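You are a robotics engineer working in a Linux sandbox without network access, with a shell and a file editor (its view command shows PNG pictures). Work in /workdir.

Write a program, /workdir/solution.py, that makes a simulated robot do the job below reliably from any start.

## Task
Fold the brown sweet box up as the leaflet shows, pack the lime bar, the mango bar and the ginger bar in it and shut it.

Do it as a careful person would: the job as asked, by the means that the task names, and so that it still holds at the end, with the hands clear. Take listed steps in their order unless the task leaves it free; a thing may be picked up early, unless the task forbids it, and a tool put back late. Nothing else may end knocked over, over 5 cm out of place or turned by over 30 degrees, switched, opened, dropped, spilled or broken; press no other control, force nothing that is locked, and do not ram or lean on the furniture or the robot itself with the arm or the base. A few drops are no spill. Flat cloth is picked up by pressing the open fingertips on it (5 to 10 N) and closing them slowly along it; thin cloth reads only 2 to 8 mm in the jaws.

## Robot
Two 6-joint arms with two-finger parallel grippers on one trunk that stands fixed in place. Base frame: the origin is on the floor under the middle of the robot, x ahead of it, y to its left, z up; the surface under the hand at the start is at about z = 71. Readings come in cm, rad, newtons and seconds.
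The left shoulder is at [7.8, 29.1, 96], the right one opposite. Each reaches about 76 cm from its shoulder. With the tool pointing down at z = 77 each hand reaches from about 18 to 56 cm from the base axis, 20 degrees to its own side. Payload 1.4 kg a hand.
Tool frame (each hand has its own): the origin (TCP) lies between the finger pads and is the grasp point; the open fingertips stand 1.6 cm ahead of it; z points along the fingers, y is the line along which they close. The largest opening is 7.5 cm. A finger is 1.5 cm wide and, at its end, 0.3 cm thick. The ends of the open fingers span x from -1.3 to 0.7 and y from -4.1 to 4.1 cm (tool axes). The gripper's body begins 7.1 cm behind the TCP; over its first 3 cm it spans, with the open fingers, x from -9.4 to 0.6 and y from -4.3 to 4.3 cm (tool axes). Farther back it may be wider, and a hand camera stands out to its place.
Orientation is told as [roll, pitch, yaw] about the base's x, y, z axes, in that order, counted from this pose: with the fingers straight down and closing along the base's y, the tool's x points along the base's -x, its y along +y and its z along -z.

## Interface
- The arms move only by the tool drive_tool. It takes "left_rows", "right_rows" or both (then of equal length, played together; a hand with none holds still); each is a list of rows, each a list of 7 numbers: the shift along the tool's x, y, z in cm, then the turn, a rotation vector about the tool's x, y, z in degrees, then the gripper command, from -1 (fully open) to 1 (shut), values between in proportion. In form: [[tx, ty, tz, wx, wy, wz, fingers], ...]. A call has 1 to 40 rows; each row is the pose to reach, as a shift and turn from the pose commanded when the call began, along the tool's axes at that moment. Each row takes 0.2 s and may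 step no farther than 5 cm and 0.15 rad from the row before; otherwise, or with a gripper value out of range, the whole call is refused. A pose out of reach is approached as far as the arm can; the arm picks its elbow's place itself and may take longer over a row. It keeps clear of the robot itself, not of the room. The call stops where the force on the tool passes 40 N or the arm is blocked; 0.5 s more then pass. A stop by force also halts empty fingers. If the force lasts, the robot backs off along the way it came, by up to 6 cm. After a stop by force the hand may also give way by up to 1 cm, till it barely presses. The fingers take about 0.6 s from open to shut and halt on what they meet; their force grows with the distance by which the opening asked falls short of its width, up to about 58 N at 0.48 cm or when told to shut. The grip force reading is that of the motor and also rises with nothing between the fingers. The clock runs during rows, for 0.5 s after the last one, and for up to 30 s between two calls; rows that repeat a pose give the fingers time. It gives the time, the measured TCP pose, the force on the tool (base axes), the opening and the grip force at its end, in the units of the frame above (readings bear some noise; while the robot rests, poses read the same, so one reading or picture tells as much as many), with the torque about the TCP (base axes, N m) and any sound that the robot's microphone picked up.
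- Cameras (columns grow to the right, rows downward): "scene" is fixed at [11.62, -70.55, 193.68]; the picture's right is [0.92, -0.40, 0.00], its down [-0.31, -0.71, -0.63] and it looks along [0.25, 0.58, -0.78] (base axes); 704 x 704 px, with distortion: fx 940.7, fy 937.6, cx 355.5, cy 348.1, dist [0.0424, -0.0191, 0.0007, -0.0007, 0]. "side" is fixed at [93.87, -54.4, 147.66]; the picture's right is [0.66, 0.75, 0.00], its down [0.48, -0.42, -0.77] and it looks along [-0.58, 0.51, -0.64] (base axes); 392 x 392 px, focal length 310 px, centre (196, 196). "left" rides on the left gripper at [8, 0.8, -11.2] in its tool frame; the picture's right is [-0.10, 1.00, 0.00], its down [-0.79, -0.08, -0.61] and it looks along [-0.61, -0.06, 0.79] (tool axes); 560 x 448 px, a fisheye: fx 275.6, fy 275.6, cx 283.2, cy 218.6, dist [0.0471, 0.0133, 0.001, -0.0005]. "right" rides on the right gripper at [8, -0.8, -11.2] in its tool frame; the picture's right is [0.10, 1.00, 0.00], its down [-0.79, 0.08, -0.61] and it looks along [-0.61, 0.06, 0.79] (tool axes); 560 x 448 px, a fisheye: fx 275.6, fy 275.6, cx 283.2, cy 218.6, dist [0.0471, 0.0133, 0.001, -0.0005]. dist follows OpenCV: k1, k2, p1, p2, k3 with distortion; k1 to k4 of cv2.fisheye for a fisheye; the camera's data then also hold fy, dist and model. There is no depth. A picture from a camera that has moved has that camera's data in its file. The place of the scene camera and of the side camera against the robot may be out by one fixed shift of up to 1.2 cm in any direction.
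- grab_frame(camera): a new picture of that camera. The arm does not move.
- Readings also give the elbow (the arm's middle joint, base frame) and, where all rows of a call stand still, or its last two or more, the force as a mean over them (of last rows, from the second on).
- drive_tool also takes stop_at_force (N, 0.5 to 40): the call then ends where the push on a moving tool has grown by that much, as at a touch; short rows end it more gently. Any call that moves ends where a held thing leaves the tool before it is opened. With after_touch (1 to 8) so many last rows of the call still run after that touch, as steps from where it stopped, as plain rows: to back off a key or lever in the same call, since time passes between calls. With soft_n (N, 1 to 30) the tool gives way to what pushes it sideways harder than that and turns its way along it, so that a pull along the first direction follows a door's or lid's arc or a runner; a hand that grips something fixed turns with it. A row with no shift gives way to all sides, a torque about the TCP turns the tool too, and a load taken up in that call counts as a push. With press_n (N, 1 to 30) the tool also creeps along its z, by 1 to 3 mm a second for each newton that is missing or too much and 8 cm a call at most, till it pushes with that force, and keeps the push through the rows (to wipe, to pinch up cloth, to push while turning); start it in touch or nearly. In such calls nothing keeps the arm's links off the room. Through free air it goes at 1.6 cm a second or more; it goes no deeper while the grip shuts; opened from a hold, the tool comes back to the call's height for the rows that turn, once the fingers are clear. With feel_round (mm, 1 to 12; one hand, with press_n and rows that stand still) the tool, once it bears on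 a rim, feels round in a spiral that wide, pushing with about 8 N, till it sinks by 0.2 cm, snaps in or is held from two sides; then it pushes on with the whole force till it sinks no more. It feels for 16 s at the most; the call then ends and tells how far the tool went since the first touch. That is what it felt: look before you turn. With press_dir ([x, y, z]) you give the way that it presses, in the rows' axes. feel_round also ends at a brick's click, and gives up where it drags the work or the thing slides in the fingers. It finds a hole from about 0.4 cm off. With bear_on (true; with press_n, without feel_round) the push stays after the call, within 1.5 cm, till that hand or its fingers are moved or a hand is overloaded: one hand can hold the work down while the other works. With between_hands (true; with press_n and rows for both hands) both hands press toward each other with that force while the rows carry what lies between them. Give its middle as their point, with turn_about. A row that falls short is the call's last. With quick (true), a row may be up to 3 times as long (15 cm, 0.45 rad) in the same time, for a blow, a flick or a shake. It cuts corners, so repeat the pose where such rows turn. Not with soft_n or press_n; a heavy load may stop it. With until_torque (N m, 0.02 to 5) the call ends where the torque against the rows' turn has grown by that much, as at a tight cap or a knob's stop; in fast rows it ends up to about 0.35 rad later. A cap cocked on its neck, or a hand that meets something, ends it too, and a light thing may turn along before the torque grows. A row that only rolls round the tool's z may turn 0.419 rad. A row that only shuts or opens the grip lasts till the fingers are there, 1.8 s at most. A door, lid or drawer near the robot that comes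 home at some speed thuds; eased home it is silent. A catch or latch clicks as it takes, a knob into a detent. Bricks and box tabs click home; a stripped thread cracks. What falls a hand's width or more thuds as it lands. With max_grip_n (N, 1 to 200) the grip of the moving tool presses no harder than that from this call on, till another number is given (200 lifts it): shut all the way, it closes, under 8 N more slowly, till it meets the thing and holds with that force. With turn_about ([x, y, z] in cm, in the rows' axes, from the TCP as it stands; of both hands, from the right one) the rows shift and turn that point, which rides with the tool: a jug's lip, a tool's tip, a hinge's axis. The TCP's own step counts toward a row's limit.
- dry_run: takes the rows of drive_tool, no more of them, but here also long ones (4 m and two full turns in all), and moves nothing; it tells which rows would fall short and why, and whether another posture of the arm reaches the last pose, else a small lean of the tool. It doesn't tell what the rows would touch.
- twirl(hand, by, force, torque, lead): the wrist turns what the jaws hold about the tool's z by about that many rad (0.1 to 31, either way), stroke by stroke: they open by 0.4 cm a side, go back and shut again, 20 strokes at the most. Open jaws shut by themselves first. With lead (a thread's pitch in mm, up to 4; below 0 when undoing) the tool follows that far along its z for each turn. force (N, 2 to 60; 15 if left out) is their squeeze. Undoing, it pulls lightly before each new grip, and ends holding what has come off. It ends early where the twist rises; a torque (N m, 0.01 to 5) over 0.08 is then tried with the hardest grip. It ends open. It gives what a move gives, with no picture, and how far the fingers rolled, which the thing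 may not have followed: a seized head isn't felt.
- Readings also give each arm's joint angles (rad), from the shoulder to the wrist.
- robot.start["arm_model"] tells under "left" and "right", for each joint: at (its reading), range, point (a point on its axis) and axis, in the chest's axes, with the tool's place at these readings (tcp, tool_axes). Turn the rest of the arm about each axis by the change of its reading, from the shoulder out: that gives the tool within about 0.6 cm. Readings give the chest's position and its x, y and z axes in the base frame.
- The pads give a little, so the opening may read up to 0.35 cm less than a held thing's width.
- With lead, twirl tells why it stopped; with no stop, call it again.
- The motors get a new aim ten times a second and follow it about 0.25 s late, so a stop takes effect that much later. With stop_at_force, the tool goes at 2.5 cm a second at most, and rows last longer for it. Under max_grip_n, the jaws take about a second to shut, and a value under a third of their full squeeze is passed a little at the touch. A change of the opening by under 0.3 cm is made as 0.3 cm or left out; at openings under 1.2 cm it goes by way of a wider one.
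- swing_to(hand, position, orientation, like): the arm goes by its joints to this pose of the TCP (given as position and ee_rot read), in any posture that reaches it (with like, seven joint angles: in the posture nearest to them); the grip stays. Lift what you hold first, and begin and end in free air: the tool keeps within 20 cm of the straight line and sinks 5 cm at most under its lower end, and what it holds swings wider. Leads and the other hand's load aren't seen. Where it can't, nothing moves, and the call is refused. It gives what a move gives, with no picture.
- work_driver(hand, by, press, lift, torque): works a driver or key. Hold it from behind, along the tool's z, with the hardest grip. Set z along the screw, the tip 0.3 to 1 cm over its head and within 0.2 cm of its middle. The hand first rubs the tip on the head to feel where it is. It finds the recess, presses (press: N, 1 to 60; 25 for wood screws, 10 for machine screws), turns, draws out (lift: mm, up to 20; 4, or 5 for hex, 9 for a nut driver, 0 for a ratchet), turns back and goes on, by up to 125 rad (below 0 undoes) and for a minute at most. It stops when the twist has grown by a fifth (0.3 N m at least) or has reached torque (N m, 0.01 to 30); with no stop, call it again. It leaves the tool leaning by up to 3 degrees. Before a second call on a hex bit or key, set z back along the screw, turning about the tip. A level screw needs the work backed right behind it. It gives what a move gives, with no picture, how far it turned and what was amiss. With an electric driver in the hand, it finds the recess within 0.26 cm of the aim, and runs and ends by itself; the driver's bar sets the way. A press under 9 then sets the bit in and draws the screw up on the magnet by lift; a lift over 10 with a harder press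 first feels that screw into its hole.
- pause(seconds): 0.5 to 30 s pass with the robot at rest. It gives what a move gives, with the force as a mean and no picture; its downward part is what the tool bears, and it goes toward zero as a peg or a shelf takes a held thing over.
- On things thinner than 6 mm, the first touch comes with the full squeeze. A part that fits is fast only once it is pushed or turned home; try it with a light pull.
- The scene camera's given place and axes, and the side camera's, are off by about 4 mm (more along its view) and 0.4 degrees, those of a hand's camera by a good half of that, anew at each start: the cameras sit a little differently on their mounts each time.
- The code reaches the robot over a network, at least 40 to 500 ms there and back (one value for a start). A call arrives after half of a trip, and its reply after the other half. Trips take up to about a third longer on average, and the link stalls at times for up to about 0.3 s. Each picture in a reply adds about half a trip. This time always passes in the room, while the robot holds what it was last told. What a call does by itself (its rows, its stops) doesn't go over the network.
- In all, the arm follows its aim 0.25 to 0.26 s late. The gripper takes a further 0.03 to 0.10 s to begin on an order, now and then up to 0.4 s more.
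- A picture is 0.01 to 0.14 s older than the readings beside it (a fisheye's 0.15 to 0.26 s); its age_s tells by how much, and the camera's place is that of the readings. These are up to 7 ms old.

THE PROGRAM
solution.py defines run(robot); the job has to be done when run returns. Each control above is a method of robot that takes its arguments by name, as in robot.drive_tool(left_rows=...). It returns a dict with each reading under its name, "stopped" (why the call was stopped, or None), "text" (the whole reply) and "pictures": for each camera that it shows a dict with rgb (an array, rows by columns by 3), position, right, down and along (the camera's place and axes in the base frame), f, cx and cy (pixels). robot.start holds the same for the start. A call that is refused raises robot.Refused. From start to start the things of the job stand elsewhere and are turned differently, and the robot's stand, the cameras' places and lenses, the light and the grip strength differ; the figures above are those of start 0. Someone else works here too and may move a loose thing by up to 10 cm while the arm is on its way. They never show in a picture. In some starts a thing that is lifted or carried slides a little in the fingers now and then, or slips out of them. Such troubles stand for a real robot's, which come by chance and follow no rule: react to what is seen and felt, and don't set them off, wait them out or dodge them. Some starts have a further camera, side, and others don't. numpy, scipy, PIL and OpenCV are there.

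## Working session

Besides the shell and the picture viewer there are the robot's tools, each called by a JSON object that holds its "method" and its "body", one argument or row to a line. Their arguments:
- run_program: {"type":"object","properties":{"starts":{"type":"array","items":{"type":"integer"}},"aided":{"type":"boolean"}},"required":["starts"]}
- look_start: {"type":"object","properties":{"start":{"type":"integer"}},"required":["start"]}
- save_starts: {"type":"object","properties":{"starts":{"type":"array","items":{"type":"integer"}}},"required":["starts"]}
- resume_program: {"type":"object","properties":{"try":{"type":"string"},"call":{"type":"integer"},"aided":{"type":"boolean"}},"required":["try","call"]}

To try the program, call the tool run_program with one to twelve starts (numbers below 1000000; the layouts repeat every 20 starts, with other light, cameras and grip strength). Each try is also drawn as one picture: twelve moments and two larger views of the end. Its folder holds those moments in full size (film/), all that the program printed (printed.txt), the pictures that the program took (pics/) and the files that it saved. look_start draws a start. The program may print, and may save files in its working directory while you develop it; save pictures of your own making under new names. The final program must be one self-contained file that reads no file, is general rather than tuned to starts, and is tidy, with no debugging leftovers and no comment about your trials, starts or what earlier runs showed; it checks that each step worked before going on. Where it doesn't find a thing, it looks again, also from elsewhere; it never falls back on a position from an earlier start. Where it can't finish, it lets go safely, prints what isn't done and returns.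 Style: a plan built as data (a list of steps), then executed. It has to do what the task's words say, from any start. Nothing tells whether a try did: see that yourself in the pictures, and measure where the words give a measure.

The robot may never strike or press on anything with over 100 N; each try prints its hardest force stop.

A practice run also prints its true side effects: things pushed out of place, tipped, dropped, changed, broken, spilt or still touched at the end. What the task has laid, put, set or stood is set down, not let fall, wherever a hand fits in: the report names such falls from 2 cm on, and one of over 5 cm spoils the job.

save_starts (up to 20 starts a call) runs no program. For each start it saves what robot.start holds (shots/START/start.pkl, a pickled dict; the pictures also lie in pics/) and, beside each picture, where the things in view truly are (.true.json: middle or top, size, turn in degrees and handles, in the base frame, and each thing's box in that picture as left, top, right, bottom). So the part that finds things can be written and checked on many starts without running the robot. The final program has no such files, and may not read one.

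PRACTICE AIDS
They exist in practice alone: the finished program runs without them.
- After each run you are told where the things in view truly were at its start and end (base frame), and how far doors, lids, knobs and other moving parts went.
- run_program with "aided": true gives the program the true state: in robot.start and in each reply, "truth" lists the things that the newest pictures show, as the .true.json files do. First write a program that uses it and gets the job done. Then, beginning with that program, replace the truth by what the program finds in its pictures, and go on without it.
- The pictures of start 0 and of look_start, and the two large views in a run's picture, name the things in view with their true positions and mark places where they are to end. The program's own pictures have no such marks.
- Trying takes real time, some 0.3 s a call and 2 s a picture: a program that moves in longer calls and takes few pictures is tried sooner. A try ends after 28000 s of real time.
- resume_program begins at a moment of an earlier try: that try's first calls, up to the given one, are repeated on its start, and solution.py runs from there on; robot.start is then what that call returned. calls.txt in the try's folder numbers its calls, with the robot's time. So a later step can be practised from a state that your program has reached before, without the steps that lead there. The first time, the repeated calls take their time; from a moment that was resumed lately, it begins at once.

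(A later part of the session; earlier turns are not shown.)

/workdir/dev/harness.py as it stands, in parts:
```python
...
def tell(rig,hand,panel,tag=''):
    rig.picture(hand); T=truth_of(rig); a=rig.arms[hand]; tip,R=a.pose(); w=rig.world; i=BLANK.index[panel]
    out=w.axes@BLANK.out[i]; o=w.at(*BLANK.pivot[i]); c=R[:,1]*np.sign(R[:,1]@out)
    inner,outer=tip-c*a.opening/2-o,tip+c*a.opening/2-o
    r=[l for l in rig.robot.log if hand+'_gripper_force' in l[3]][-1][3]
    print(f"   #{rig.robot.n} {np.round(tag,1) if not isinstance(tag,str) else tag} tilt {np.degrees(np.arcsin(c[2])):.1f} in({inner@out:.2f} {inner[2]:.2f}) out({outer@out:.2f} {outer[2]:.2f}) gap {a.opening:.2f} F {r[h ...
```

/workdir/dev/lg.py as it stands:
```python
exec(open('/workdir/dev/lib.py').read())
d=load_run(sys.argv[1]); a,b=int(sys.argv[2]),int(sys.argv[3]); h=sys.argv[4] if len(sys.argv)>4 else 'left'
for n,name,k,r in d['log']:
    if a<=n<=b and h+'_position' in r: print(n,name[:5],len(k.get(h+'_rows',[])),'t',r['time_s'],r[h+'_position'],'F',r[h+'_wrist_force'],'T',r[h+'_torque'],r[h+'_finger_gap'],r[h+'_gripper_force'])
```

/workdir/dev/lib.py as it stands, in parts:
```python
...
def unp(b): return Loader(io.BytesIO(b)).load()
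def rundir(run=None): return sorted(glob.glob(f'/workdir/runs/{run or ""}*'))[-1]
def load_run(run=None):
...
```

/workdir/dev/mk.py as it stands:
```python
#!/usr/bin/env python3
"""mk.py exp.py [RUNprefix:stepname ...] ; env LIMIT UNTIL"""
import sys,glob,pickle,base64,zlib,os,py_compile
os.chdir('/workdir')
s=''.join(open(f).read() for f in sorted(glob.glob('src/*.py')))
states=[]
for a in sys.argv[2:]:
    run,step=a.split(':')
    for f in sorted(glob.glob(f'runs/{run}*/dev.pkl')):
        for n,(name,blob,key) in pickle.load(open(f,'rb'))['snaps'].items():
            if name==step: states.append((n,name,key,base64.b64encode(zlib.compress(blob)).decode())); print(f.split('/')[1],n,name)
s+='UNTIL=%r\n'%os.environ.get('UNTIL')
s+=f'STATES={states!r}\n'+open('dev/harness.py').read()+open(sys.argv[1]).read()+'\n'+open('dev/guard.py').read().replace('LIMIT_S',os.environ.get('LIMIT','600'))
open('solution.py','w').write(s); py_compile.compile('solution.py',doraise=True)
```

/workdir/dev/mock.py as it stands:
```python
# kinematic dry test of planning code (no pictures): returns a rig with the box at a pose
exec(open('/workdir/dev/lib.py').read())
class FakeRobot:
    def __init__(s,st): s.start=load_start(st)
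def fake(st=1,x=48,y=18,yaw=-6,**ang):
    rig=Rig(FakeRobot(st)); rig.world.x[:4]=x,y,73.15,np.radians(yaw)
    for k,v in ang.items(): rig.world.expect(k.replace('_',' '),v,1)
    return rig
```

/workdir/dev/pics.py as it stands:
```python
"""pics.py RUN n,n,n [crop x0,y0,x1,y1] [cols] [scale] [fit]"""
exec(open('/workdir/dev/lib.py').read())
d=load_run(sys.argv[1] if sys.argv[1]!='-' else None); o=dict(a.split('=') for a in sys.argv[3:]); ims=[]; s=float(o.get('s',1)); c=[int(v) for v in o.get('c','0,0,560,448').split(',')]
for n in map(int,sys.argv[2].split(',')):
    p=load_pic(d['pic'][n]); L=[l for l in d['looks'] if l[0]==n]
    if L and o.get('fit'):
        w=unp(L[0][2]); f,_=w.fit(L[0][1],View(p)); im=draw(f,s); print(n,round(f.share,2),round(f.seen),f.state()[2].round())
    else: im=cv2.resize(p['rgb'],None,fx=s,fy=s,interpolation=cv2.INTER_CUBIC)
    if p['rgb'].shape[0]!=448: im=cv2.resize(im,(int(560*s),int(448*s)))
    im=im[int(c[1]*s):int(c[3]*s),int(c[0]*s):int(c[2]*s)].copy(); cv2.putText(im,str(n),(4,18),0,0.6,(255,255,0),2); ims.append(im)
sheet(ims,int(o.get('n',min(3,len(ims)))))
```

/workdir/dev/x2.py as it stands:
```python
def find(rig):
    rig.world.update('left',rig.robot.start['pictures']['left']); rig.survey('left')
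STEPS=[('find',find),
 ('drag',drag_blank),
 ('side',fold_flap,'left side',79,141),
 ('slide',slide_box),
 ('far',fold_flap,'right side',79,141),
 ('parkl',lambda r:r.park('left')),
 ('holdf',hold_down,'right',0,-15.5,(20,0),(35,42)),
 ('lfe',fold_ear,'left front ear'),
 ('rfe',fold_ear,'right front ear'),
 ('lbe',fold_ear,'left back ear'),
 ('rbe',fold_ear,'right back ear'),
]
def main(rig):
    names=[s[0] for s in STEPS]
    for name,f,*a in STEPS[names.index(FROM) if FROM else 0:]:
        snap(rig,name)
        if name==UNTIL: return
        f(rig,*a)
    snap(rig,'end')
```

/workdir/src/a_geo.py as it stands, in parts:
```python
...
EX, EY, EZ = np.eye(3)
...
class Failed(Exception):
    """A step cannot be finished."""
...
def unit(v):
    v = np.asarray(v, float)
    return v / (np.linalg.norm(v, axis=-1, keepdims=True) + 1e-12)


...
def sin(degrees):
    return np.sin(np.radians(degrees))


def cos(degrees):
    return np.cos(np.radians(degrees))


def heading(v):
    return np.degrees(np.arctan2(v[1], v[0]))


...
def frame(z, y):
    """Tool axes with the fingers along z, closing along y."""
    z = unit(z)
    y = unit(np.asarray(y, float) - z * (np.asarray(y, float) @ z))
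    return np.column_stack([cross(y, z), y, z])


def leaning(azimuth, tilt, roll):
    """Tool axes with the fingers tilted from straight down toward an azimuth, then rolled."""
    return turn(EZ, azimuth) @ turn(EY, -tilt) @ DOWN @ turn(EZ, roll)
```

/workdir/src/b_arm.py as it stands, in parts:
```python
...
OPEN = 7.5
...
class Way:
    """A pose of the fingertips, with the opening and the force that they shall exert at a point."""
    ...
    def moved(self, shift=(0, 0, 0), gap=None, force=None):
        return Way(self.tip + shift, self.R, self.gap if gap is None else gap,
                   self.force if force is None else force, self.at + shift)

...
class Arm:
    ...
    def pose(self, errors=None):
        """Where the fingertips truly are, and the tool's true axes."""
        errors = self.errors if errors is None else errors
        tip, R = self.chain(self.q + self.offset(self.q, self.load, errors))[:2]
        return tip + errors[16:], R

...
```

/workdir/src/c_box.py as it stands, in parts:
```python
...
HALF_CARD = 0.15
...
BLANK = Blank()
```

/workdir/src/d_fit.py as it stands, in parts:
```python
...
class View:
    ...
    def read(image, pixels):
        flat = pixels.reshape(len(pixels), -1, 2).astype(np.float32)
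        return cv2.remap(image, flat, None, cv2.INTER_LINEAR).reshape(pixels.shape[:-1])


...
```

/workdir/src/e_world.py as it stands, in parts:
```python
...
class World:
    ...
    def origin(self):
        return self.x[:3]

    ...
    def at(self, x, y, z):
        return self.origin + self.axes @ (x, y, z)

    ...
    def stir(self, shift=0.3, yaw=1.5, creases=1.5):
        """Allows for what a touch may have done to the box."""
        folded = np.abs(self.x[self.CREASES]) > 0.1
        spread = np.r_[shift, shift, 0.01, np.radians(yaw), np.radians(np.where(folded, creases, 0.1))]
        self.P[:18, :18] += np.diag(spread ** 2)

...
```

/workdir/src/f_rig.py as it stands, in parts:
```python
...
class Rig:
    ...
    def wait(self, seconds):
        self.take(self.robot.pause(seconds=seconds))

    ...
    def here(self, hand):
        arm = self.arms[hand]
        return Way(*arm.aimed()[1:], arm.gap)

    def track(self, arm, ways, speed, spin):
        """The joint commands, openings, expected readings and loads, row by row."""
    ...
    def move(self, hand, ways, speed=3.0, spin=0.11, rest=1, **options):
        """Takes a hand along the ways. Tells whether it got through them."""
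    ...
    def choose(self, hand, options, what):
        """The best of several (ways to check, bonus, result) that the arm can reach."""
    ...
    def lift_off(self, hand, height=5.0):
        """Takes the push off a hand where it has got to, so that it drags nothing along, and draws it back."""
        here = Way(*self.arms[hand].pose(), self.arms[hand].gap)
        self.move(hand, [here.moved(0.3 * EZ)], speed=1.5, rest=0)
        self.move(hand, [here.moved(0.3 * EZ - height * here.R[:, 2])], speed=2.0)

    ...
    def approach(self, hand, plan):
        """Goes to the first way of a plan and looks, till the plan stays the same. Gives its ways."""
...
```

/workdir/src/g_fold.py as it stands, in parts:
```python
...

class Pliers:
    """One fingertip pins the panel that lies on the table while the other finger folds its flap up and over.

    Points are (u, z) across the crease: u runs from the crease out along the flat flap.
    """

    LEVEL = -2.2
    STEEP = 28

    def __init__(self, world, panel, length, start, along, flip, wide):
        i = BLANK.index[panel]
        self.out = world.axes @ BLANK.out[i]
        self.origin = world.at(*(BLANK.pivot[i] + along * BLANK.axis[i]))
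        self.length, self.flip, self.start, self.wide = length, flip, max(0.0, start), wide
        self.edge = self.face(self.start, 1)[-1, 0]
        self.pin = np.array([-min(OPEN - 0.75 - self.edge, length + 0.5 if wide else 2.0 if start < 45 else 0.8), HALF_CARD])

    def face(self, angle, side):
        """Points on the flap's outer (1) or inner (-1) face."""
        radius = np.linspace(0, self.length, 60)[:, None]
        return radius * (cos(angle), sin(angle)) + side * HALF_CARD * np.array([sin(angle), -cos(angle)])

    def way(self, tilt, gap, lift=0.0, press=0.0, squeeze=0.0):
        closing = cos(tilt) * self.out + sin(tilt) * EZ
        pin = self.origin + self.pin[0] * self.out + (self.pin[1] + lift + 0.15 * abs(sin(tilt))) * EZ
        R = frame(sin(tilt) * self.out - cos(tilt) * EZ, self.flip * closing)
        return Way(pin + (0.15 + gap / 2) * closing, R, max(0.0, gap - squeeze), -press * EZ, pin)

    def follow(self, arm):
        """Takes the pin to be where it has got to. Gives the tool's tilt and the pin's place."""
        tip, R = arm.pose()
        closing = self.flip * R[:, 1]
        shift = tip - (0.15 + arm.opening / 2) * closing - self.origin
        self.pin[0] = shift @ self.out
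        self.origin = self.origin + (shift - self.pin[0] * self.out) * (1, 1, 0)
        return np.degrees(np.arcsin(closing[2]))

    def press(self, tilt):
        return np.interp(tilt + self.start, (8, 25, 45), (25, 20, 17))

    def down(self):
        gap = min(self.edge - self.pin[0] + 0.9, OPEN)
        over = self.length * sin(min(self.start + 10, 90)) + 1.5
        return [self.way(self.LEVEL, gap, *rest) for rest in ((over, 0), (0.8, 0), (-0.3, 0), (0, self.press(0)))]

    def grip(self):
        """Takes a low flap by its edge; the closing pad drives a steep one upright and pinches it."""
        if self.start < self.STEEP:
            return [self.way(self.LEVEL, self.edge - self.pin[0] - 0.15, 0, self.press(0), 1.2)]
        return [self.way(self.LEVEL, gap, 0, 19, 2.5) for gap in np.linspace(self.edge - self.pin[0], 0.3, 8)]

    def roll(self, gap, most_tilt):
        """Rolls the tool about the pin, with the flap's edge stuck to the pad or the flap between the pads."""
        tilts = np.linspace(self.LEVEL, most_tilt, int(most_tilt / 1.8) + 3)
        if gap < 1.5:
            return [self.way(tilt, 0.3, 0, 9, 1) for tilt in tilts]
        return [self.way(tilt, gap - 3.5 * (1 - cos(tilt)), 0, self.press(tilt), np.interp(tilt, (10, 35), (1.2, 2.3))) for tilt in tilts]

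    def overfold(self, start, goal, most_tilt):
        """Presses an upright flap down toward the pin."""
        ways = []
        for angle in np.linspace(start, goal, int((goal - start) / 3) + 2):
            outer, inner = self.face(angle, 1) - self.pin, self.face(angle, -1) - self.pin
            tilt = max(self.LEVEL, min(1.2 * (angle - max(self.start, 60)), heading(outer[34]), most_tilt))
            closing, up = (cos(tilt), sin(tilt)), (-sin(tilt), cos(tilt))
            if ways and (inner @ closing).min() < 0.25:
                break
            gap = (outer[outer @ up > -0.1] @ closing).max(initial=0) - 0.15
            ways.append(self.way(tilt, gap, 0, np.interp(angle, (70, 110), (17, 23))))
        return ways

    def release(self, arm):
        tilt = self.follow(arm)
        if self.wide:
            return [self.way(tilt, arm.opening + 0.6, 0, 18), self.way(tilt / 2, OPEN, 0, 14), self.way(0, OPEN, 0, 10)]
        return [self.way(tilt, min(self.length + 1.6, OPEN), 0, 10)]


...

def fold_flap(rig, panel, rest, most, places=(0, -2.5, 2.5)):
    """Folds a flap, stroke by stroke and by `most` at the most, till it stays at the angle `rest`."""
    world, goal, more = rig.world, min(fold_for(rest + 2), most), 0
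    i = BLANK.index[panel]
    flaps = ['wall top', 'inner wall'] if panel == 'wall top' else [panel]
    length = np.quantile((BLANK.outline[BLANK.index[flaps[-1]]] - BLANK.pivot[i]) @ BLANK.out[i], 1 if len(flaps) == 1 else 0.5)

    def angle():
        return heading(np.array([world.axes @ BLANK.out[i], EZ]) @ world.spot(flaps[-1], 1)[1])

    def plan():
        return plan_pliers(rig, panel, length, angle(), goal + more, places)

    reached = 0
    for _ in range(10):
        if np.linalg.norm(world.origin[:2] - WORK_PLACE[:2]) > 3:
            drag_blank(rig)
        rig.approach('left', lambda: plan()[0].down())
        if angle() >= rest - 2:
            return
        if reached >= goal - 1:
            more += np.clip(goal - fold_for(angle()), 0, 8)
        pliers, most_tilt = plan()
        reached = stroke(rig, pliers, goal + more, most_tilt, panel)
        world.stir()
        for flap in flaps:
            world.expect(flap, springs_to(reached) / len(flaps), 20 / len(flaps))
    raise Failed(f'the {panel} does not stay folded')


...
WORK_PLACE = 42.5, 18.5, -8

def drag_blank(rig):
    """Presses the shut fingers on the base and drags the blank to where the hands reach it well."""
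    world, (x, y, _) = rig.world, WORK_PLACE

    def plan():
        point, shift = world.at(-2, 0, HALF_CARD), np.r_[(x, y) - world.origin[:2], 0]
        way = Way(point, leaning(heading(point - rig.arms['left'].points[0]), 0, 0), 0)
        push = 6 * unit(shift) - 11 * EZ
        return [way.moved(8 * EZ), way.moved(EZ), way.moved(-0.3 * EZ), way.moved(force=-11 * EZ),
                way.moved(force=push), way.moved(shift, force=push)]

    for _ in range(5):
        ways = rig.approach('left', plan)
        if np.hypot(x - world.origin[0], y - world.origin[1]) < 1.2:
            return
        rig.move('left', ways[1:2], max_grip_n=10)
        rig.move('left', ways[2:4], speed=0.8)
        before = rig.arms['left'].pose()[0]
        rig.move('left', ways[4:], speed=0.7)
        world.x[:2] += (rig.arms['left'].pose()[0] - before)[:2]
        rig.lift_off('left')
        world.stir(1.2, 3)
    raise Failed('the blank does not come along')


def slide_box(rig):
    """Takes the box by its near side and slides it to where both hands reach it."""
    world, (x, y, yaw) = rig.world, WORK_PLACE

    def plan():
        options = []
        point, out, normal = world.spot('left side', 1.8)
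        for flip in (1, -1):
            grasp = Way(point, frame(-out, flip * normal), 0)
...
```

```bash
cd /workdir; grep -v 'tilt -[0-9]' runs/035_start16/out.txt | cut -c1-115 | head -70; echo; cut -c1-120 runs/035_start1/out.txt | head -22; echo; cut -c1-120 runs/035_start9/out.txt
```

```text
== find @1 t=1.1
  #1 l WIDE 0.94/199 box 47.9 15.8 28 err(1.6 -0.6 0.2 -3 t0)
  #3 l 0.95/177 box 47.8 16.1 30 err(1.5 -0.3 0.4 -1 t0)
== drag @4 t=5.0
  #6 l 0.95/133 box 47.8 16.1 30 err(1.5 -0.3 0.2 -1 t0)
  #13 l 0.94/120 box 41.7 18.5 27 err(1.5 -0.3 0.2 -1 t0)
== side @14 t=20.7
  #16 l 0.87/94 box 41.5 18.5 28 err(1.3 -0.3 0.2 -0 t0)
  #18 l 0.89/82 box 41.5 18.5 27 err(1.3 -0.3 0.2 -1 t0)
   #24 30.0 tilt 23.8 in(-1.22 -0.12) out(2.44 1.50) gap 4.00 F 0.0 flap 5.9
  #30 l 0.88/90 box 41.3 18.3 27 err(1.3 -0.3 0.1 -1 t0) ls 5/6
   #35 stopped in row 14 (left hand): the force on the tool passed its limit at 40 N (the readings are from after t
  #41 l 0.86/105 box 41.7 18.5 27 err(1.4 -0.3 0.2 -1 t0) ls 9/9
  #43 l 0.86/104 box 41.7 18.5 27 err(1.4 -0.3 0.2 -1 t0)
   #49 50.6 tilt 37.0 in(-0.81 -0.13) out(1.96 1.96) gap 3.48 F 0.0 flap 11.1
  #55 l 0.87/111 box 41.8 18.5 27 err(1.3 -0.3 0.2 -1 t0)
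   #60 stopped in row 13 (left hand): the force on the tool passed its limit at 40 N (the readings are from after t
  #66 l 0.90/105 box 42.3 18.7 28 err(1.3 -0.4 0.2 -0 t0)
   #72 52.6 tilt 37.3 in(-0.38 -0.11) out(3.03 2.48) gap 4.28 F 13.7 flap 39.3
  #78 l 0.90/105 box 42.6 18.8 28 err(1.3 -0.4 0.2 -1 t0) ls 19/18
   #84 60.5 tilt 37.6 in(-0.49 -0.13) out(2.81 2.42) gap 4.17 F 9.4 flap 57.0
  #90 l 0.89/110 box 42.9 18.9 29 err(1.3 -0.4 0.2 -0 t0) ls 31/30
   #96 123.0 tilt 29.0 in(-3.22 0.31) out(-2.95 0.46) gap 0.30 F 38.6 flap 112.1
  #102 l WIDE 0.85/126 box 45.6 19.7 28 err(1.2 -0.3 0.2 -1 t0) ls 66/66
  #104 l 0.87/139 box 45.6 19.9 28 err(1.2 -0.1 0.2 -1 t0)
   #108  tilt 28.1 in(-3.57 -0.12) out(-0.44 1.55) gap 3.55 F 0.1 flap 110.1
   #110  tilt 26.7 in(-3.35 -0.12) out(-0.98 1.07) gap 2.65 F 0.4 flap 124.2
   #112 139.7 tilt 26.6 in(-3.24 -0.15) out(-1.11 0.92) gap 2.38 F 1.5 flap 130.9
  #118 l 0.92/134 box 45.8 19.8 28 err(1.4 -0.2 0.2 -1 t0) ls 75/77
  #125 l 0.92/135 box 41.8 18.4 26 err(1.2 -0.3 0.2 -0 t0)
  #127 l 0.87/138 box 41.8 18.4 26 err(1.2 -0.3 0.2 -0 t0)
   #131  tilt 29.7 in(-4.52 -0.13) out(-1.39 1.66) gap 3.60 F 0.0 flap 126.8
   #133  tilt 31.0 in(-4.33 -0.11) out(-1.76 1.44) gap 3.00 F 1.0 flap 135.6
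   #135 147.7 tilt 31.3 in(-4.02 -0.12) out(-1.74 1.26) gap 2.67 F 3.3 flap 137.8
  #141 l 0.87/139 box 41.8 18.5 26 err(1.3 -0.1 0.2 -0 t0) ls 81/82
== slide @142 t=254.3
  #144 l 0.90/92 box 41.7 18.5 26 err(1.2 -0.1 0.2 -0 t0)
  #151 l 0.85/121 box 41.9 18.3 -8 err(1.2 -0.1 0.2 -1 t0)
== far @152 t=271.1
  #154 l 0.85/97 box 42.1 18.3 -7 err(1.4 -0.1 0.2 -0 t0)
   #160 30.0 tilt 24.9 in(-1.63 -0.02) out(2.68 1.98) gap 4.75 F 0.0 flap 4.5
  #166 l 0.90/88 box 42.2 18.2 -7 err(1.5 -0.2 0.2 -0 t0) rs 3/4
   #172 54.3 tilt 44.3 in(-2.10 -0.06) out(0.32 2.30) gap 3.38 F 0.0 flap 10.9
  #179 l 0.84/84 box 41.0 18.4 -8 err(1.5 -0.2 0.2 -0 t0) rs 13/11
   #185 63.5 tilt 43.0 in(-2.15 -0.06) out(0.23 2.16) gap 3.25 F 0.1 flap 11.9
  #191 l WIDE 0.85/57 box 38.5 18.9 -11 err(1.5 -0.2 0.2 0 t0)
  #193 l 0.89/83 box 38.5 18.9 -11 err(1.5 -0.2 0.2 0 t0)
   #199 62.7 tilt 42.3 in(-2.12 -0.11) out(0.25 2.05) gap 3.20 F 0.0 flap 11.8
  #205 l 0.82/152 box 36.3 19.2 -13 err(1.8 -0.5 0.2 0 t0)
  #207 l 0.93/167 box 36.2 19.2 -13 err(1.7 -0.5 0.2 0 t0)
  #214 l 0.94/152 box 42.2 18.4 -7 err(1.6 -0.5 0.2 1 t0) rs 9/12
  #216 l 0.90/175 box 42.2 18.4 -7 err(1.6 -0.5 0.3 1 t0)
  #218 l 0.89/77 box 42.1 18.5 -7 err(1.5 -0.4 0.2 1 t0)
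   #224 60.5 tilt 42.4 in(-1.98 -0.08) out(0.16 1.88) gap 2.90 F 0.0 flap 12.0
  #230 l WIDE 0.89/65 box 40.1 18.9 -9 err(1.5 -0.3 0.2 -0 t0)
  #232 l 0.90/86 box 40.1 18.9 -9 err(1.5 -0.3 0.2 -0 t0)
   #238 62.2 tilt 42.3 in(-2.36 -0.12) out(0.12 2.14) gap 3.35 F 0.0 flap 12.1
  #244 l WIDE 0.87/55 box 37.4 19.6 -12 err(1.5 -0.2 0.2 0 t0)
  #246 l 0.91/82 box 37.4 19.5 -12 err(1.5 -0.3 0.2 0 t0)
   #252 62.4 tilt 42.0 in(-2.31 -0.23) out(0.07 1.91) gap 3.20 F 0.1 flap 12.3
  #258 l 0.87/134 box 35.1 19.9 -14 err(1.9 -0.5 0.2 1 t0) ls 90/80
  #260 l 0.85/144 box 35.0 19.9 -14 err(1.8 -0.5 0.2 1 t0) ls 89/80
  #267 l WIDE 0.90/139 box 39.5 19.0 -9 err(1.8 -0.4 0.3 -0 t0) ls 88/80 rs 9/12
  #269 l 0.84/144 box 39.5 19.0 -9 err(1.8 -0.4 0.3 0 t0) ls 87/80 rs 10/12
  #276 l 0.79/157 box 43.3 18.2 -6 err(1.8 -0.4 0.2 1 t0) ls 87/80 rs 10/12
  #278 l 0.85/142 box 43.3 18.1 -6 err(1.8 -0.5 0.2 1 t0) ls 85/80 rs 10/12
  #280 l 0.86/88 box 43.2 18.3 -6 err(1.7 -0.3 0.2 1 t0) ls 85/80 rs 10/12
   #286 60.7 tilt 42.2 in(-2.35 -0.18) out(-0.14 1.82) gap 2.98 F 0.0 flap 12.2
  #292 l WIDE 0.87/58 box 40.8 18.7 -8 err(1.8 -0.4 0.2 0 t0)
  #294 l 0.90/84 box 40.7 18.7 -8 err(1.7 -0.4 0.2 0 t0)

== find @1 t=1.1
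  #1 l WIDE 0.95/173 box 46.9 17.6 -8 err(-1.6 -0.8 -0.6 -2 t0)
  #3 l 0.97/211 box 46.8 17.9 -6 err(-1.7 -0.5 -0.4 -0 t0)
== drag @4 t=5.3
  #6 l 0.95/147 box 46.4 17.9 -7 err(-2.1 -0.5 -0.1 -1 t0)
  #13 l 0.94/142 box 41.9 18.7 -10 err(-2.1 -0.5 -0.1 -1 t0)
== side @14 t=20.7
  #16 l 0.90/59 box 42.1 18.4 -10 err(-1.9 -0.8 -0.0 -1 t0)
   #20  tilt -1.3 in(-1.42 -0.05) out(4.80 -0.19) gap 6.22 F 8.3 flap 0.1
   #22 30.0 tilt 23.3 in(-1.42 0.19) out(2.44 1.85) gap 4.20 F 0.0 flap 0.0
  #28 l 0.92/70 box 41.9 18.4 -10 err(-1.9 -0.8 0.1 -1 t0)
   #32  tilt -1.1 in(-1.32 -0.15) out(4.79 -0.26) gap 6.11 F 16.1 flap 0.1
   #34 30.0 tilt 23.5 in(-1.31 0.14) out(2.42 1.76) gap 4.07 F 0.1 flap 0.0
  #40 l 0.91/72 box 41.8 18.3 -10 err(-1.8 -0.8 0.2 -1 t0)
   #44  tilt -1.3 in(-1.44 -0.16) out(4.86 -0.30) gap 6.30 F 14.9 flap 0.2
   #46 30.0 tilt 23.4 in(-1.47 0.15) out(2.23 1.75) gap 4.03 F 0.1 flap 0.0
  #52 l 0.90/70 box 41.5 18.2 -11 err(-1.8 -0.8 0.2 -2 t0)
   #56  tilt -1.3 in(-1.29 -0.15) out(4.80 -0.29) gap 6.09 F 16.2 flap 0.2
   #58 30.0 tilt 23.5 in(-1.26 0.11) out(2.43 1.71) gap 4.03 F 0.0 flap 0.0
  #64 l 0.90/64 box 41.2 18.1 -11 err(-1.9 -0.8 0.2 -1 t0)
   #68  tilt -0.9 in(-1.27 -0.16) out(4.84 -0.26) gap 6.11 F 15.9 flap 0.5
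   #70 30.0 tilt 23.4 in(-1.28 0.12) out(2.47 1.74) gap 4.09 F 0.1 flap 0.0

== find @1 t=1.2
  #1 l WIDE 0.94/170 box 47.4 17.5 -24 err(0.4 0.3 -0.1 0 t0)
  #3 l 0.95/206 box 47.3 17.6 -23 err(0.3 0.4 -0.0 1 t0)
== drag @4 t=5.6
  #6 l 0.95/183 box 47.3 17.5 -24 err(0.3 0.3 0.0 -0 t0)
  #13 l 0.92/183 box 41.3 19.1 -27 err(0.4 0.4 0.0 0 t0)
  #20 l 0.94/180 box 44.5 17.8 -25 err(0.3 0.2 0.0 -0 t0)
  #27 l 0.93/180 box 41.2 18.8 -27 err(0.4 0.2 0.1 -1 t0)
  #34 l 0.94/182 box 44.9 17.9 -25 err(0.4 0.3 0.1 -1 t0)
Traceback (most recent call last):
  File "solution.py", line 1247, in run
    try: main(rig)
         ~~~~^^^^^
  File "solution.py", line 1278, in main
    f(rig,*a)
    ~^^^^^^^^
  File "solution.py", line 1058, in drag_blank
    raise Failed('the blank does not come along')
<run_path>.Failed: the blank does not come along
```

```bash
cd /workdir; python3 dev/lg.py 035_start1 17 47 | cut -c1-130; python3 dev/pics.py 035_start1 16,20,32,44 c=130,130,430,400 s=1.6 n=4
```

```text
17 drive 4 t 25.3 [29.98, 16.93, 77.69] F [-0.3, -0.9, 1.2] T [0.06, -0.02, -0.01] 7.5 0.0
19 drive 3 t 26.9 [30.13, 16.9, 76.14] F [-0.4, 0.4, 1.2] T [-0.01, -0.02, 0.01] 7.5 0.0
20 drive 10 t 29.5 [29.72, 17.09, 74.77] F [-0.3, -0.9, 22.9] T [0.39, -1.01, -0.07] 7.5 0.0
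21 drive 6 t 31.3 [30.34, 17.27, 74.79] F [0.0, -0.2, 24.0] T [0.33, -0.95, -0.06] 6.15 8.8
23 drive 17 t 35.5 [32.02, 17.65, 75.98] F [1.7, -0.3, 16.9] T [0.05, -0.38, 0.01] 4.0 0.0
25 pause 0 t 40.2 [32.01, 17.64, 75.97] F [0.2, 0.7, 17.1] T [0.11, -0.33, -0.01] 4.0 0.1
26 drive 3 t 41.4 [31.1, 17.15, 76.49] F [1.2, 0.6, 6.4] T [0.03, -0.15, 0.05] 6.28 0.1
27 drive 2 t 42.4 [31.0, 17.18, 76.83] F [0.5, -0.4, -1.6] T [-0.01, 0.0, -0.03] 6.3 0.0
28 drive 7 t 44.4 [33.47, 18.18, 82.79] F [-3.7, 0.5, -0.6] T [-0.03, -0.03, 0.04] 6.3 0.2
29 drive 8 t 46.7 [30.26, 17.13, 78.4] F [-0.2, 0.8, -0.3] T [-0.02, 0.0, -0.05] 7.3 0.0
31 drive 3 t 48.5 [29.86, 17.03, 75.97] F [0.3, 0.0, 1.1] T [0.02, 0.04, -0.01] 7.3 0.0
32 drive 10 t 51.1 [29.47, 16.96, 74.82] F [1.5, 0.5, 22.6] T [0.34, -0.92, -0.05] 7.33 0.8
33 drive 6 t 52.9 [30.0, 17.25, 74.8] F [1.6, 0.2, 22.8] T [0.3, -0.79, -0.01] 5.9 15.8
35 drive 26 t 56.3 [30.36, 17.44, 76.24] F [1.3, -0.3, -0.9] T [0.04, 0.01, 0.04] 5.25 0.1
36 drive 2 t 57.4 [30.33, 17.09, 76.37] F [-1.1, 0.1, 2.5] T [0.02, -0.09, 0.02] 7.5 0.1
37 drive 1 t 58.1 [30.65, 16.93, 76.45] F [1.4, -1.3, -1.1] T [-0.05, 0.05, 0.03] 7.5 0.2
38 drive 7 t 60.1 [32.38, 17.66, 82.52] F [-0.2, 0.6, -0.1] T [0.0, -0.01, 0.04] 7.5 0.1
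39 drive 9 t 62.7 [30.44, 16.77, 79.36] F [1.0, -0.7, -2.0] T [-0.01, 0.01, -0.01] 7.2 0.1
40 drive 2 t 63.7 [30.28, 16.97, 79.65] F [-2.3, 2.8, 0.4] T [-0.05, 0.04, 0.01] 7.2 0.1
42 drive 4 t 65.7 [31.57, 15.1, 78.21] F [0.3, 0.3, -0.5] T [-0.01, 0.0, 0.01] 7.5 0.1
44 drive 3 t 67.3 [31.46, 15.12, 75.91] F [-0.6, 0.1, 0.2] T [-0.02, 0.02, 0.01] 7.5 0.0
45 drive 11 t 70.1 [31.08, 15.2, 74.73] F [2.0, 0.2, 22.7] T [0.39, -1.03, -0.06] 7.5 0.1
46 drive 6 t 71.9 [31.65, 15.3, 74.76] F [0.1, 0.8, 23.1] T [0.35, -0.81, -0.04] 6.3 16.1Traceback (most recent call last):
  File "/workdir/dev/pics.py", line 5, in <module>
    p=load_pic(d['pic'][n]); L=[l for l in d['looks'] if l[0]==n]
               ~~~~~~~~^^^
KeyError: 20
```

View /workdir/v/a.png

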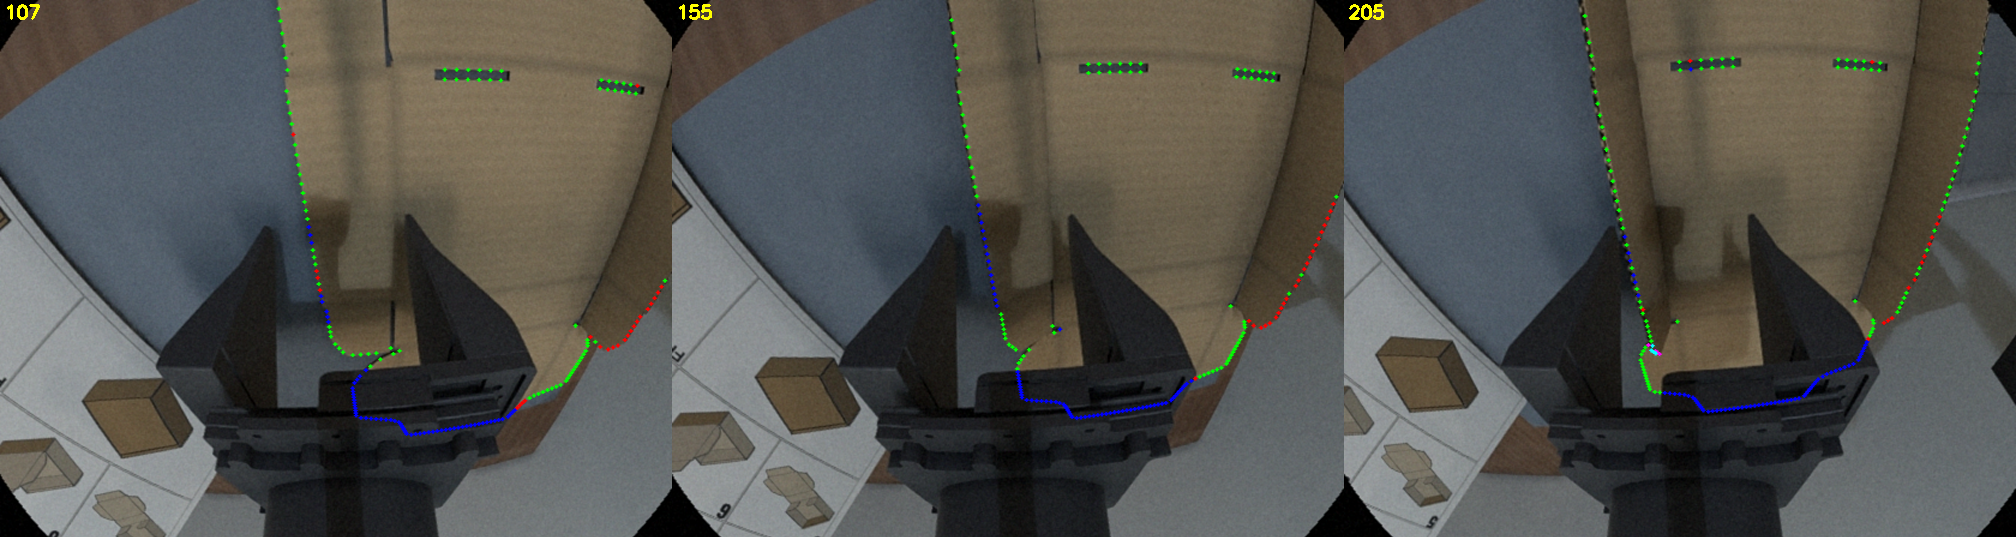

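```bash
cd /workdir; sed -i "s|^def rundir(run=None): return|def rundir(run=None): return f'/workdir/runs/{run}' if run and os.path.isdir(f'/workdir/runs/{run}') else|" dev/lib.py
sed -i "s|for f in sorted(glob.glob(f'runs/{run}\*/dev.pkl')):|for f in glob.glob(f'runs/{run}/dev.pkl') or sorted(glob.glob(f'runs/{run}*/dev.pkl')):|" dev/mk.py
python3 dev/lg.py 035_start1 17 47 | cut -c1-130 | head -18; python3 dev/pics.py 035_start1 16,20,32,44 c=130,130,430,400 s=1.6 n=4
```

```text
17 drive 3 t 26.5 [33.96, 19.46, 75.77] F [0.4, 0.2, -0.6] T [-0.02, 0.01, 0.0] 7.5 0.0
18 drive 14 t 30.0 [33.3, 19.31, 74.71] F [0.0, 0.0, 21.5] T [-0.02, -0.79, 0.05] 7.5 0.3
19 drive 6 t 31.8 [33.88, 19.22, 74.7] F [-1.8, 0.3, 24.1] T [-0.08, -0.71, 0.03] 6.22 8.3
21 drive 17 t 36.0 [36.1, 19.16, 74.99] F [-1.3, 1.3, 16.1] T [0.04, -0.21, 0.02] 4.2 0.0
23 pause 0 t 40.8 [36.1, 19.17, 74.99] F [0.7, 0.0, 17.8] T [0.03, -0.21, 0.0] 4.2 0.0
24 drive 3 t 42.0 [35.14, 19.44, 75.57] F [-0.5, -0.6, 8.6] T [0.0, -0.17, -0.03] 6.26 0.0
25 drive 2 t 43.0 [34.83, 19.65, 75.96] F [0.9, -0.6, -0.5] T [-0.01, -0.01, 0.0] 6.28 0.1
26 drive 7 t 45.1 [37.48, 18.93, 81.85] F [0.2, 0.2, -0.5] T [-0.02, -0.02, -0.01] 6.28 0.0
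27 drive 8 t 47.5 [33.99, 19.46, 78.14] F [-0.4, 0.5, -0.4] T [-0.01, 0.03, 0.03] 7.25 0.1
29 drive 3 t 49.2 [33.81, 19.44, 75.77] F [0.7, 0.2, 0.5] T [-0.01, 0.01, -0.02] 7.25 0.0
30 drive 14 t 52.7 [33.06, 19.34, 74.71] F [-1.0, 0.2, 21.7] T [-0.1, -0.79, 0.07] 7.5 0.0
31 drive 6 t 54.5 [33.67, 19.27, 74.71] F [-0.7, 0.2, 24.2] T [-0.05, -0.66, -0.02] 6.11 16.1
33 drive 17 t 58.8 [35.89, 19.16, 74.96] F [-0.7, 0.3, 17.3] T [-0.03, -0.16, 0.03] 4.07 0.1
35 pause 0 t 63.6 [35.89, 19.16, 74.96] F [-1.3, 0.9, 17.9] T [-0.01, -0.19, 0.07] 4.07 0.1
36 drive 3 t 64.8 [34.88, 19.38, 75.58] F [1.1, -1.8, 8.6] T [0.03, -0.13, 0.03] 6.28 0.2
37 drive 2 t 65.8 [34.54, 19.68, 76.04] F [0.2, 0.2, 0.0] T [0.0, 0.01, 0.01] 6.3 0.0
38 drive 7 t 67.8 [37.39, 18.95, 81.95] F [1.1, -2.0, -0.2] T [0.0, 0.01, 0.02] 6.3 0.0
39 drive 8 t 70.2 [33.95, 19.42, 78.3] F [0.1, -0.2, 1.3] T [0.0, 0.03, 0.02] 7.5 0.1
```

View /workdir/v/a.png

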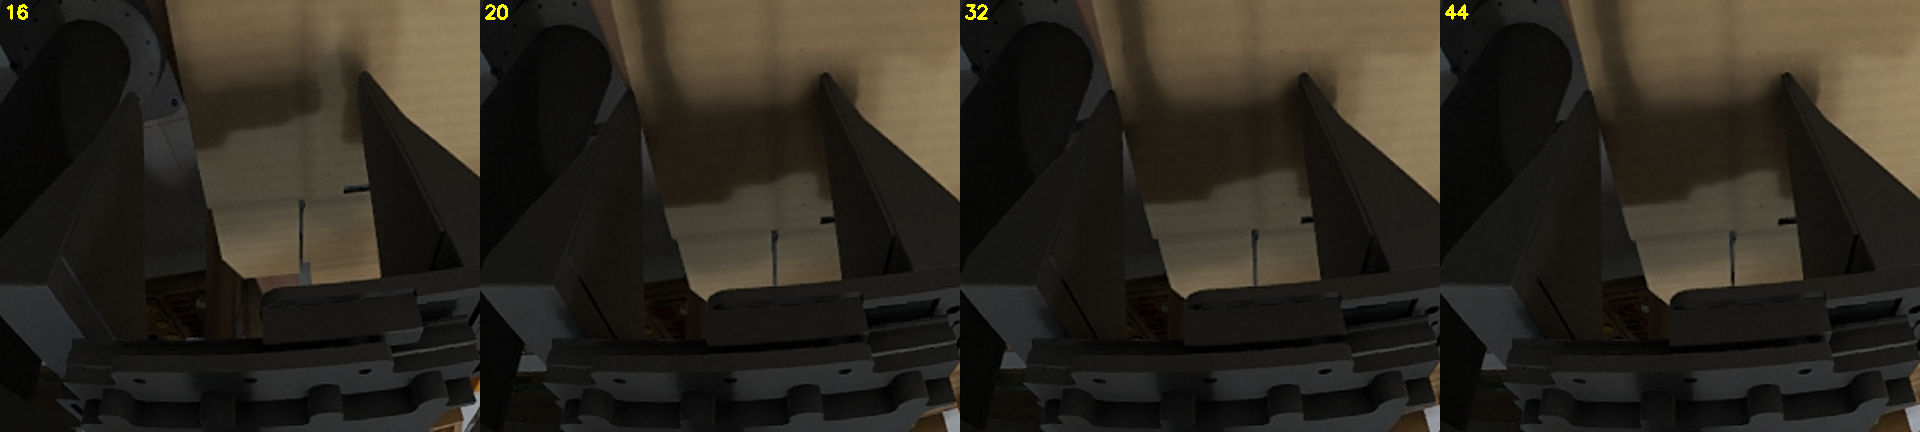

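```bash
cd /workdir
python3 - <<'E'
s=open('src/g_fold.py').read()
a=s.index('class Pliers:'); b=s.index('def fold_flap(')
s=s[:a]+'''class Pliers:
    """One fingertip pins the panel that lies on the table while the other finger folds its flap up and over.

    Points are (u, z) across the crease: u runs from the crease out along the flat flap.
    """

    LEVEL = -2.2
    STEEP = 30

    def __init__(self, world, panel, length, start, along, flip, wide):
        i = BLANK.index[panel]
        self.out = world.axes @ BLANK.out[i]
        self.origin = world.at(*(BLANK.pivot[i] + along * BLANK.axis[i]))
        self.length, self.flip, self.start, self.wide = length, flip, max(0.0, start), wide
        self.edge = self.face(self.start, 1)[-1, 0]
        back = length + 0.5 if wide else 3.0 if start < self.STEEP else np.interp(start, (35, 55), (1.8, 0.8))
        self.pin = np.array([-min(OPEN - 0.6 - self.edge, back), HALF_CARD])

    def face(self, angle, side):
        """Points on the flap's outer (1) or inner (-1) face."""
        radius = np.linspace(0, self.length, 60)[:, None]
        return radius * (cos(angle), sin(angle)) + side * HALF_CARD * np.array([sin(angle), -cos(angle)])

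    def way(self, tilt, gap, press=0.0, inward=0.0, lift=0.0, slide=0.0, squeeze=0.0):
        closing = cos(tilt) * self.out + sin(tilt) * EZ
        pin = self.origin + (self.pin[0] + slide) * self.out + (self.pin[1] + lift + 0.15 * abs(sin(tilt))) * EZ
        R = frame(sin(tilt) * self.out - cos(tilt) * EZ, self.flip * closing)
        return Way(pin + (0.15 + gap / 2) * closing, R, max(0.0, gap - squeeze), -press * (EZ + inward * self.out), pin)

    def follow(self, arm):
        """Takes the pin to be where it has got to. Gives the tool's tilt."""
        tip, R = arm.pose()
        closing = self.flip * R[:, 1]
        shift = tip - (0.15 + arm.opening / 2) * closing - self.origin
        self.pin[0] = shift @ self.out
        self.origin = self.origin + (shift - self.pin[0] * self.out) * (1, 1, 0)
        return np.degrees(np.arcsin(closing[2]))

    @property
    def first_tilt(self):
        return self.LEVEL - 3 * (self.start < 20)

    def down(self):
        gap = min(self.edge - self.pin[0] + 0.9, OPEN)
        over = self.length * sin(min(self.start + 10, 90)) + 1.5
        ways = [self.way(self.LEVEL, gap, lift=lift) for lift in (over, 0.8, -0.3)]
        return ways + [self.way(self.LEVEL, gap, 12), self.way(self.first_tilt, gap, 23 if self.start < 40 else 17, 0.1)]

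    def grip(self):
        """Takes a low flap by its edge."""
        return [self.way(self.first_tilt, self.edge - self.pin[0] - 0.15, 23, 0.3, squeeze=1.2)]

    def roll(self, gap, most_tilt):
        """The flap's edge sticks to the pad and rises as the tool rolls. The pin is kept sliding, for the most grip."""
        above, ways = heading(self.face(self.start, 1)[-1] - self.pin) - self.LEVEL, []
        room = gap + 0.15 - self.edge - 0.45
        for tilt in np.linspace(self.first_tilt, most_tilt, int(most_tilt / 1.2) + 4):
            share = max(0, tilt - self.LEVEL) / (most_tilt - self.LEVEL)
            slide = room * share ** (1.5 if self.start < 8 else 1.2)
            back, slope = room + 0.45 - slide, max(tilt, self.LEVEL) + above
            angle = slope + np.degrees(np.arcsin(back / self.length * sin(slope)))
            edge = self.face(angle, 1)[-1] + (back, -HALF_CARD)
            width = edge @ (cos(slope - above), sin(slope - above)) - 0.15
            ways.append(self.way(tilt, width, np.interp(tilt, (12, 30), (23, 18)), 0.3, slide=slide, squeeze=0.3))
        return angle, ways

    def pinch(self):
        """The closing pad drives a steep flap upright; then the pin slides up to it."""
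        ways = [self.way(self.LEVEL, gap, 20, 0.3, squeeze=0.6) for gap in np.linspace(self.edge, 0.8, 8) - self.pin[0]]
        return ways + [self.way(self.LEVEL, 0.3, 7, slide=-0.35 - self.pin[0], squeeze=1)]

    def twist(self, most_tilt):
        return [self.way(tilt, 0.3, 8, squeeze=1) for tilt in np.linspace(0, most_tilt, 12)]

    def overfold(self, start, goal, most_tilt):
        """Presses an upright flap down toward the pin."""
        ways = []
        for angle in np.linspace(start, goal, int(abs(goal - start) / 3) + 2):
            outer, inner = self.face(angle, 1) - self.pin, self.face(angle, -1) - self.pin
            tilt = max(self.LEVEL, min(1.2 * (angle - max(self.start, 60)), heading(outer[34]), most_tilt))
            closing, up = (cos(tilt), sin(tilt)), (-sin(tilt), cos(tilt))
            if ways and (inner @ closing).min() < 0.25:
                break
            gap = (outer[outer @ up > -0.1] @ closing).max(initial=0) - 0.15
            ways.append(self.way(tilt, gap, np.interp(angle, (70, 110), (17, 21)), 0.25))
        return ways

    def release(self, arm):
        tilt = self.follow(arm)
        if self.wide:
            return [self.way(tilt, arm.opening + 0.6, 18), self.way(tilt / 2, OPEN, 14), self.way(0, OPEN, 10)]
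        return [self.way(tilt, min(self.length + 1.6, OPEN), 10)]


def plan_pliers(rig, panel, length, start, goal, places):
    """The pliers for the most effective stroke that the left arm can reach, and their greatest tilt."""
    def best(tilts, wide):
        options = []
        for tilt in tilts:
            for along in places:
                for flip in (1, -1):
                    pliers = Pliers(rig.world, panel, length, start, along, flip, wide)
                    checks = [pliers.way(-2, 7, 23), pliers.way(tilt, 3, 16)]
                    options.append((checks, 0.012 * tilt - 0.01 * abs(along), (pliers, tilt)))
        return rig.choose('left', options, 'the ' + panel)

    if start < Pliers.STEEP:
        return best((33, 29, 25, 20)[0 if start > 8 else 2:], False)
    pliers, tilt = best((62, 56, 51, 46, 41, 37, 33, 29, 25, 20), False)
    return best((31, 27, 24, 20), True) if start > 50 and tilt < 45 and 86 + tilt < goal - 3 else (pliers, tilt)


def stroke(rig, pliers, goal, most_tilt, panel):
    """Folds a flap as far toward the goal as one stroke can, holds it and lets it go. Gives about how far that was."""
    arm, down = rig.arms['left'], pliers.down()
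    rig.move('left', down[:2], max_grip_n=13 if pliers.start < pliers.STEEP else 35)
    going, reached = rig.move('left', down[2:], speed=0.8), pliers.start
    if going and pliers.wide:
        going, reached = rig.move('left', pliers.overfold(pliers.start, goal - 12, most_tilt), spin=0.055), goal
        for angle in (goal - 5, goal):
            tell(rig, 'left', panel)  # DEV
            pliers.follow(arm)
            going = going and rig.move('left', pliers.overfold(angle, angle, most_tilt)[:1], spin=0.055, rest=3)
    elif going and pliers.start < pliers.STEEP:
        going = rig.move('left', pliers.grip(), speed=1.0, rest=5)
        tell(rig, 'left', panel)  # DEV
        pliers.follow(arm)
        reached, ways = pliers.roll(arm.opening, np.clip(goal - pliers.start - 5, 5, most_tilt))
        going = going and rig.move('left', ways, spin=0.055, max_grip_n=35)
    elif going:
        going = rig.move('left', pliers.pinch(), speed=1.0, rest=4)
        tell(rig, 'left', panel)  # DEV
        pliers.follow(arm)
        reached = np.clip(goal, 86, 86 + most_tilt)
        going = going and rig.move('left', pliers.twist(reached - 86), spin=0.07)
    if going:
        tell(rig, 'left', panel, reached)  # DEV
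        rig.wait(4)
    rig.move('left', pliers.release(arm) if going else [rig.here('left').moved(gap=OPEN)], speed=1.5)
    rig.lift_off('left', pliers.length + 1.5)
    return reached


'''+s[b:]
a=s.index('def drag_blank('); b=s.index('def slide_box(')
s=s[:a]+'''def drag_blank(rig):
    """Presses the shut fingers on the base and drags the blank to where the hands reach it well."""
    world, arm = rig.world, rig.arms['left']

    def plan():
        point = world.at(-2, 0, HALF_CARD)
        way = Way(point, leaning(heading(point - arm.points[0]), 0, 0), 0)
        return [way.moved(8 * EZ), way.moved(EZ), way.moved(-0.3 * EZ), way.moved(force=-10 * EZ)]

    for _ in range(5):
        ways = rig.approach('left', plan)
        shift = np.r_[WORK_PLACE[:2] - world.origin[:2], 0]
        if np.linalg.norm(shift) < 1.3:
            return
        rig.move('left', ways[1:2], max_grip_n=10)
        rig.move('left', ways[2:], speed=0.8)
        before, pull = arm.pose()[0], 2.0
        for _ in range(4):
            rig.move('left', [ways[-1].moved(shift, force=pull * unit(shift) - 10 * EZ)], speed=0.7)
            short = (before + shift - arm.pose()[0]) @ unit(shift)
            if short < 0.4:
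                break
            pull += min(1.5 * short, 2)
        world.x[:2] += (arm.pose()[0] - before)[:2]
        rig.lift_off('left')
        world.stir(1.2, 3)
    raise Failed('the blank does not come along')


'''+s[b:]
open('src/g_fold.py','w').write(s)
E
cat > /tmp/t.py <<'E'
exec(open('/workdir/dev/mock.py').read())
rig=fake(1,42.5,18.5,-8)
for panel,L in (('right side',4.73),('lid flap',3.93)):
  for st in (0,12,22):
    p,r=plan_pliers(rig,panel,L,st,150,(0,-2.5,2.5)); a,w=p.roll(p.edge-p.pin[0]-0.2,r)
    print(panel,st,r,round(a),len(w),np.round([x.gap for x in w[::3]],2), len(rig.track(rig.arms['left'],w[:1],3,.055)),len(rig.track(rig.arms['left'],w,3,.055)))
E
python3 /tmp/t.py
cat > dev/x5.py <<'E'
exec(open('dev/x2.py').read()) if 0 else None
E
UNTIL=parkl LIMIT=600 dev/mk.py dev/x2.py 035_start16:far 035_start1:side
```

```text
right side 0 25 27 24 [6.4  6.39 6.27 6.06 5.81 5.52 5.2  4.86] 27 50
right side 12 33 44 31 [6.42 6.4  6.23 6.03 5.82 5.59 5.37 5.14 4.92 4.71 4.51] 27 57
right side 22 33 51 31 [6.45 6.28 6.07 5.85 5.63 5.4  5.18 4.96 4.76 4.56 4.38] 27 57
lid flap 0 25 27 24 [6.4  6.38 6.2  5.91 5.54 5.11 4.65 4.16] 17 40
lid flap 12 33 44 31 [6.4  6.37 6.14 5.86 5.55 5.24 4.92 4.61 4.3  4.01 3.74] 17 47
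lid flap 22 33 50 31 [6.25 6.04 5.78 5.5  5.22 4.93 4.65 4.38 4.13 3.88 3.65] 14 44
035_start16 152 far
035_start1 14 side
```

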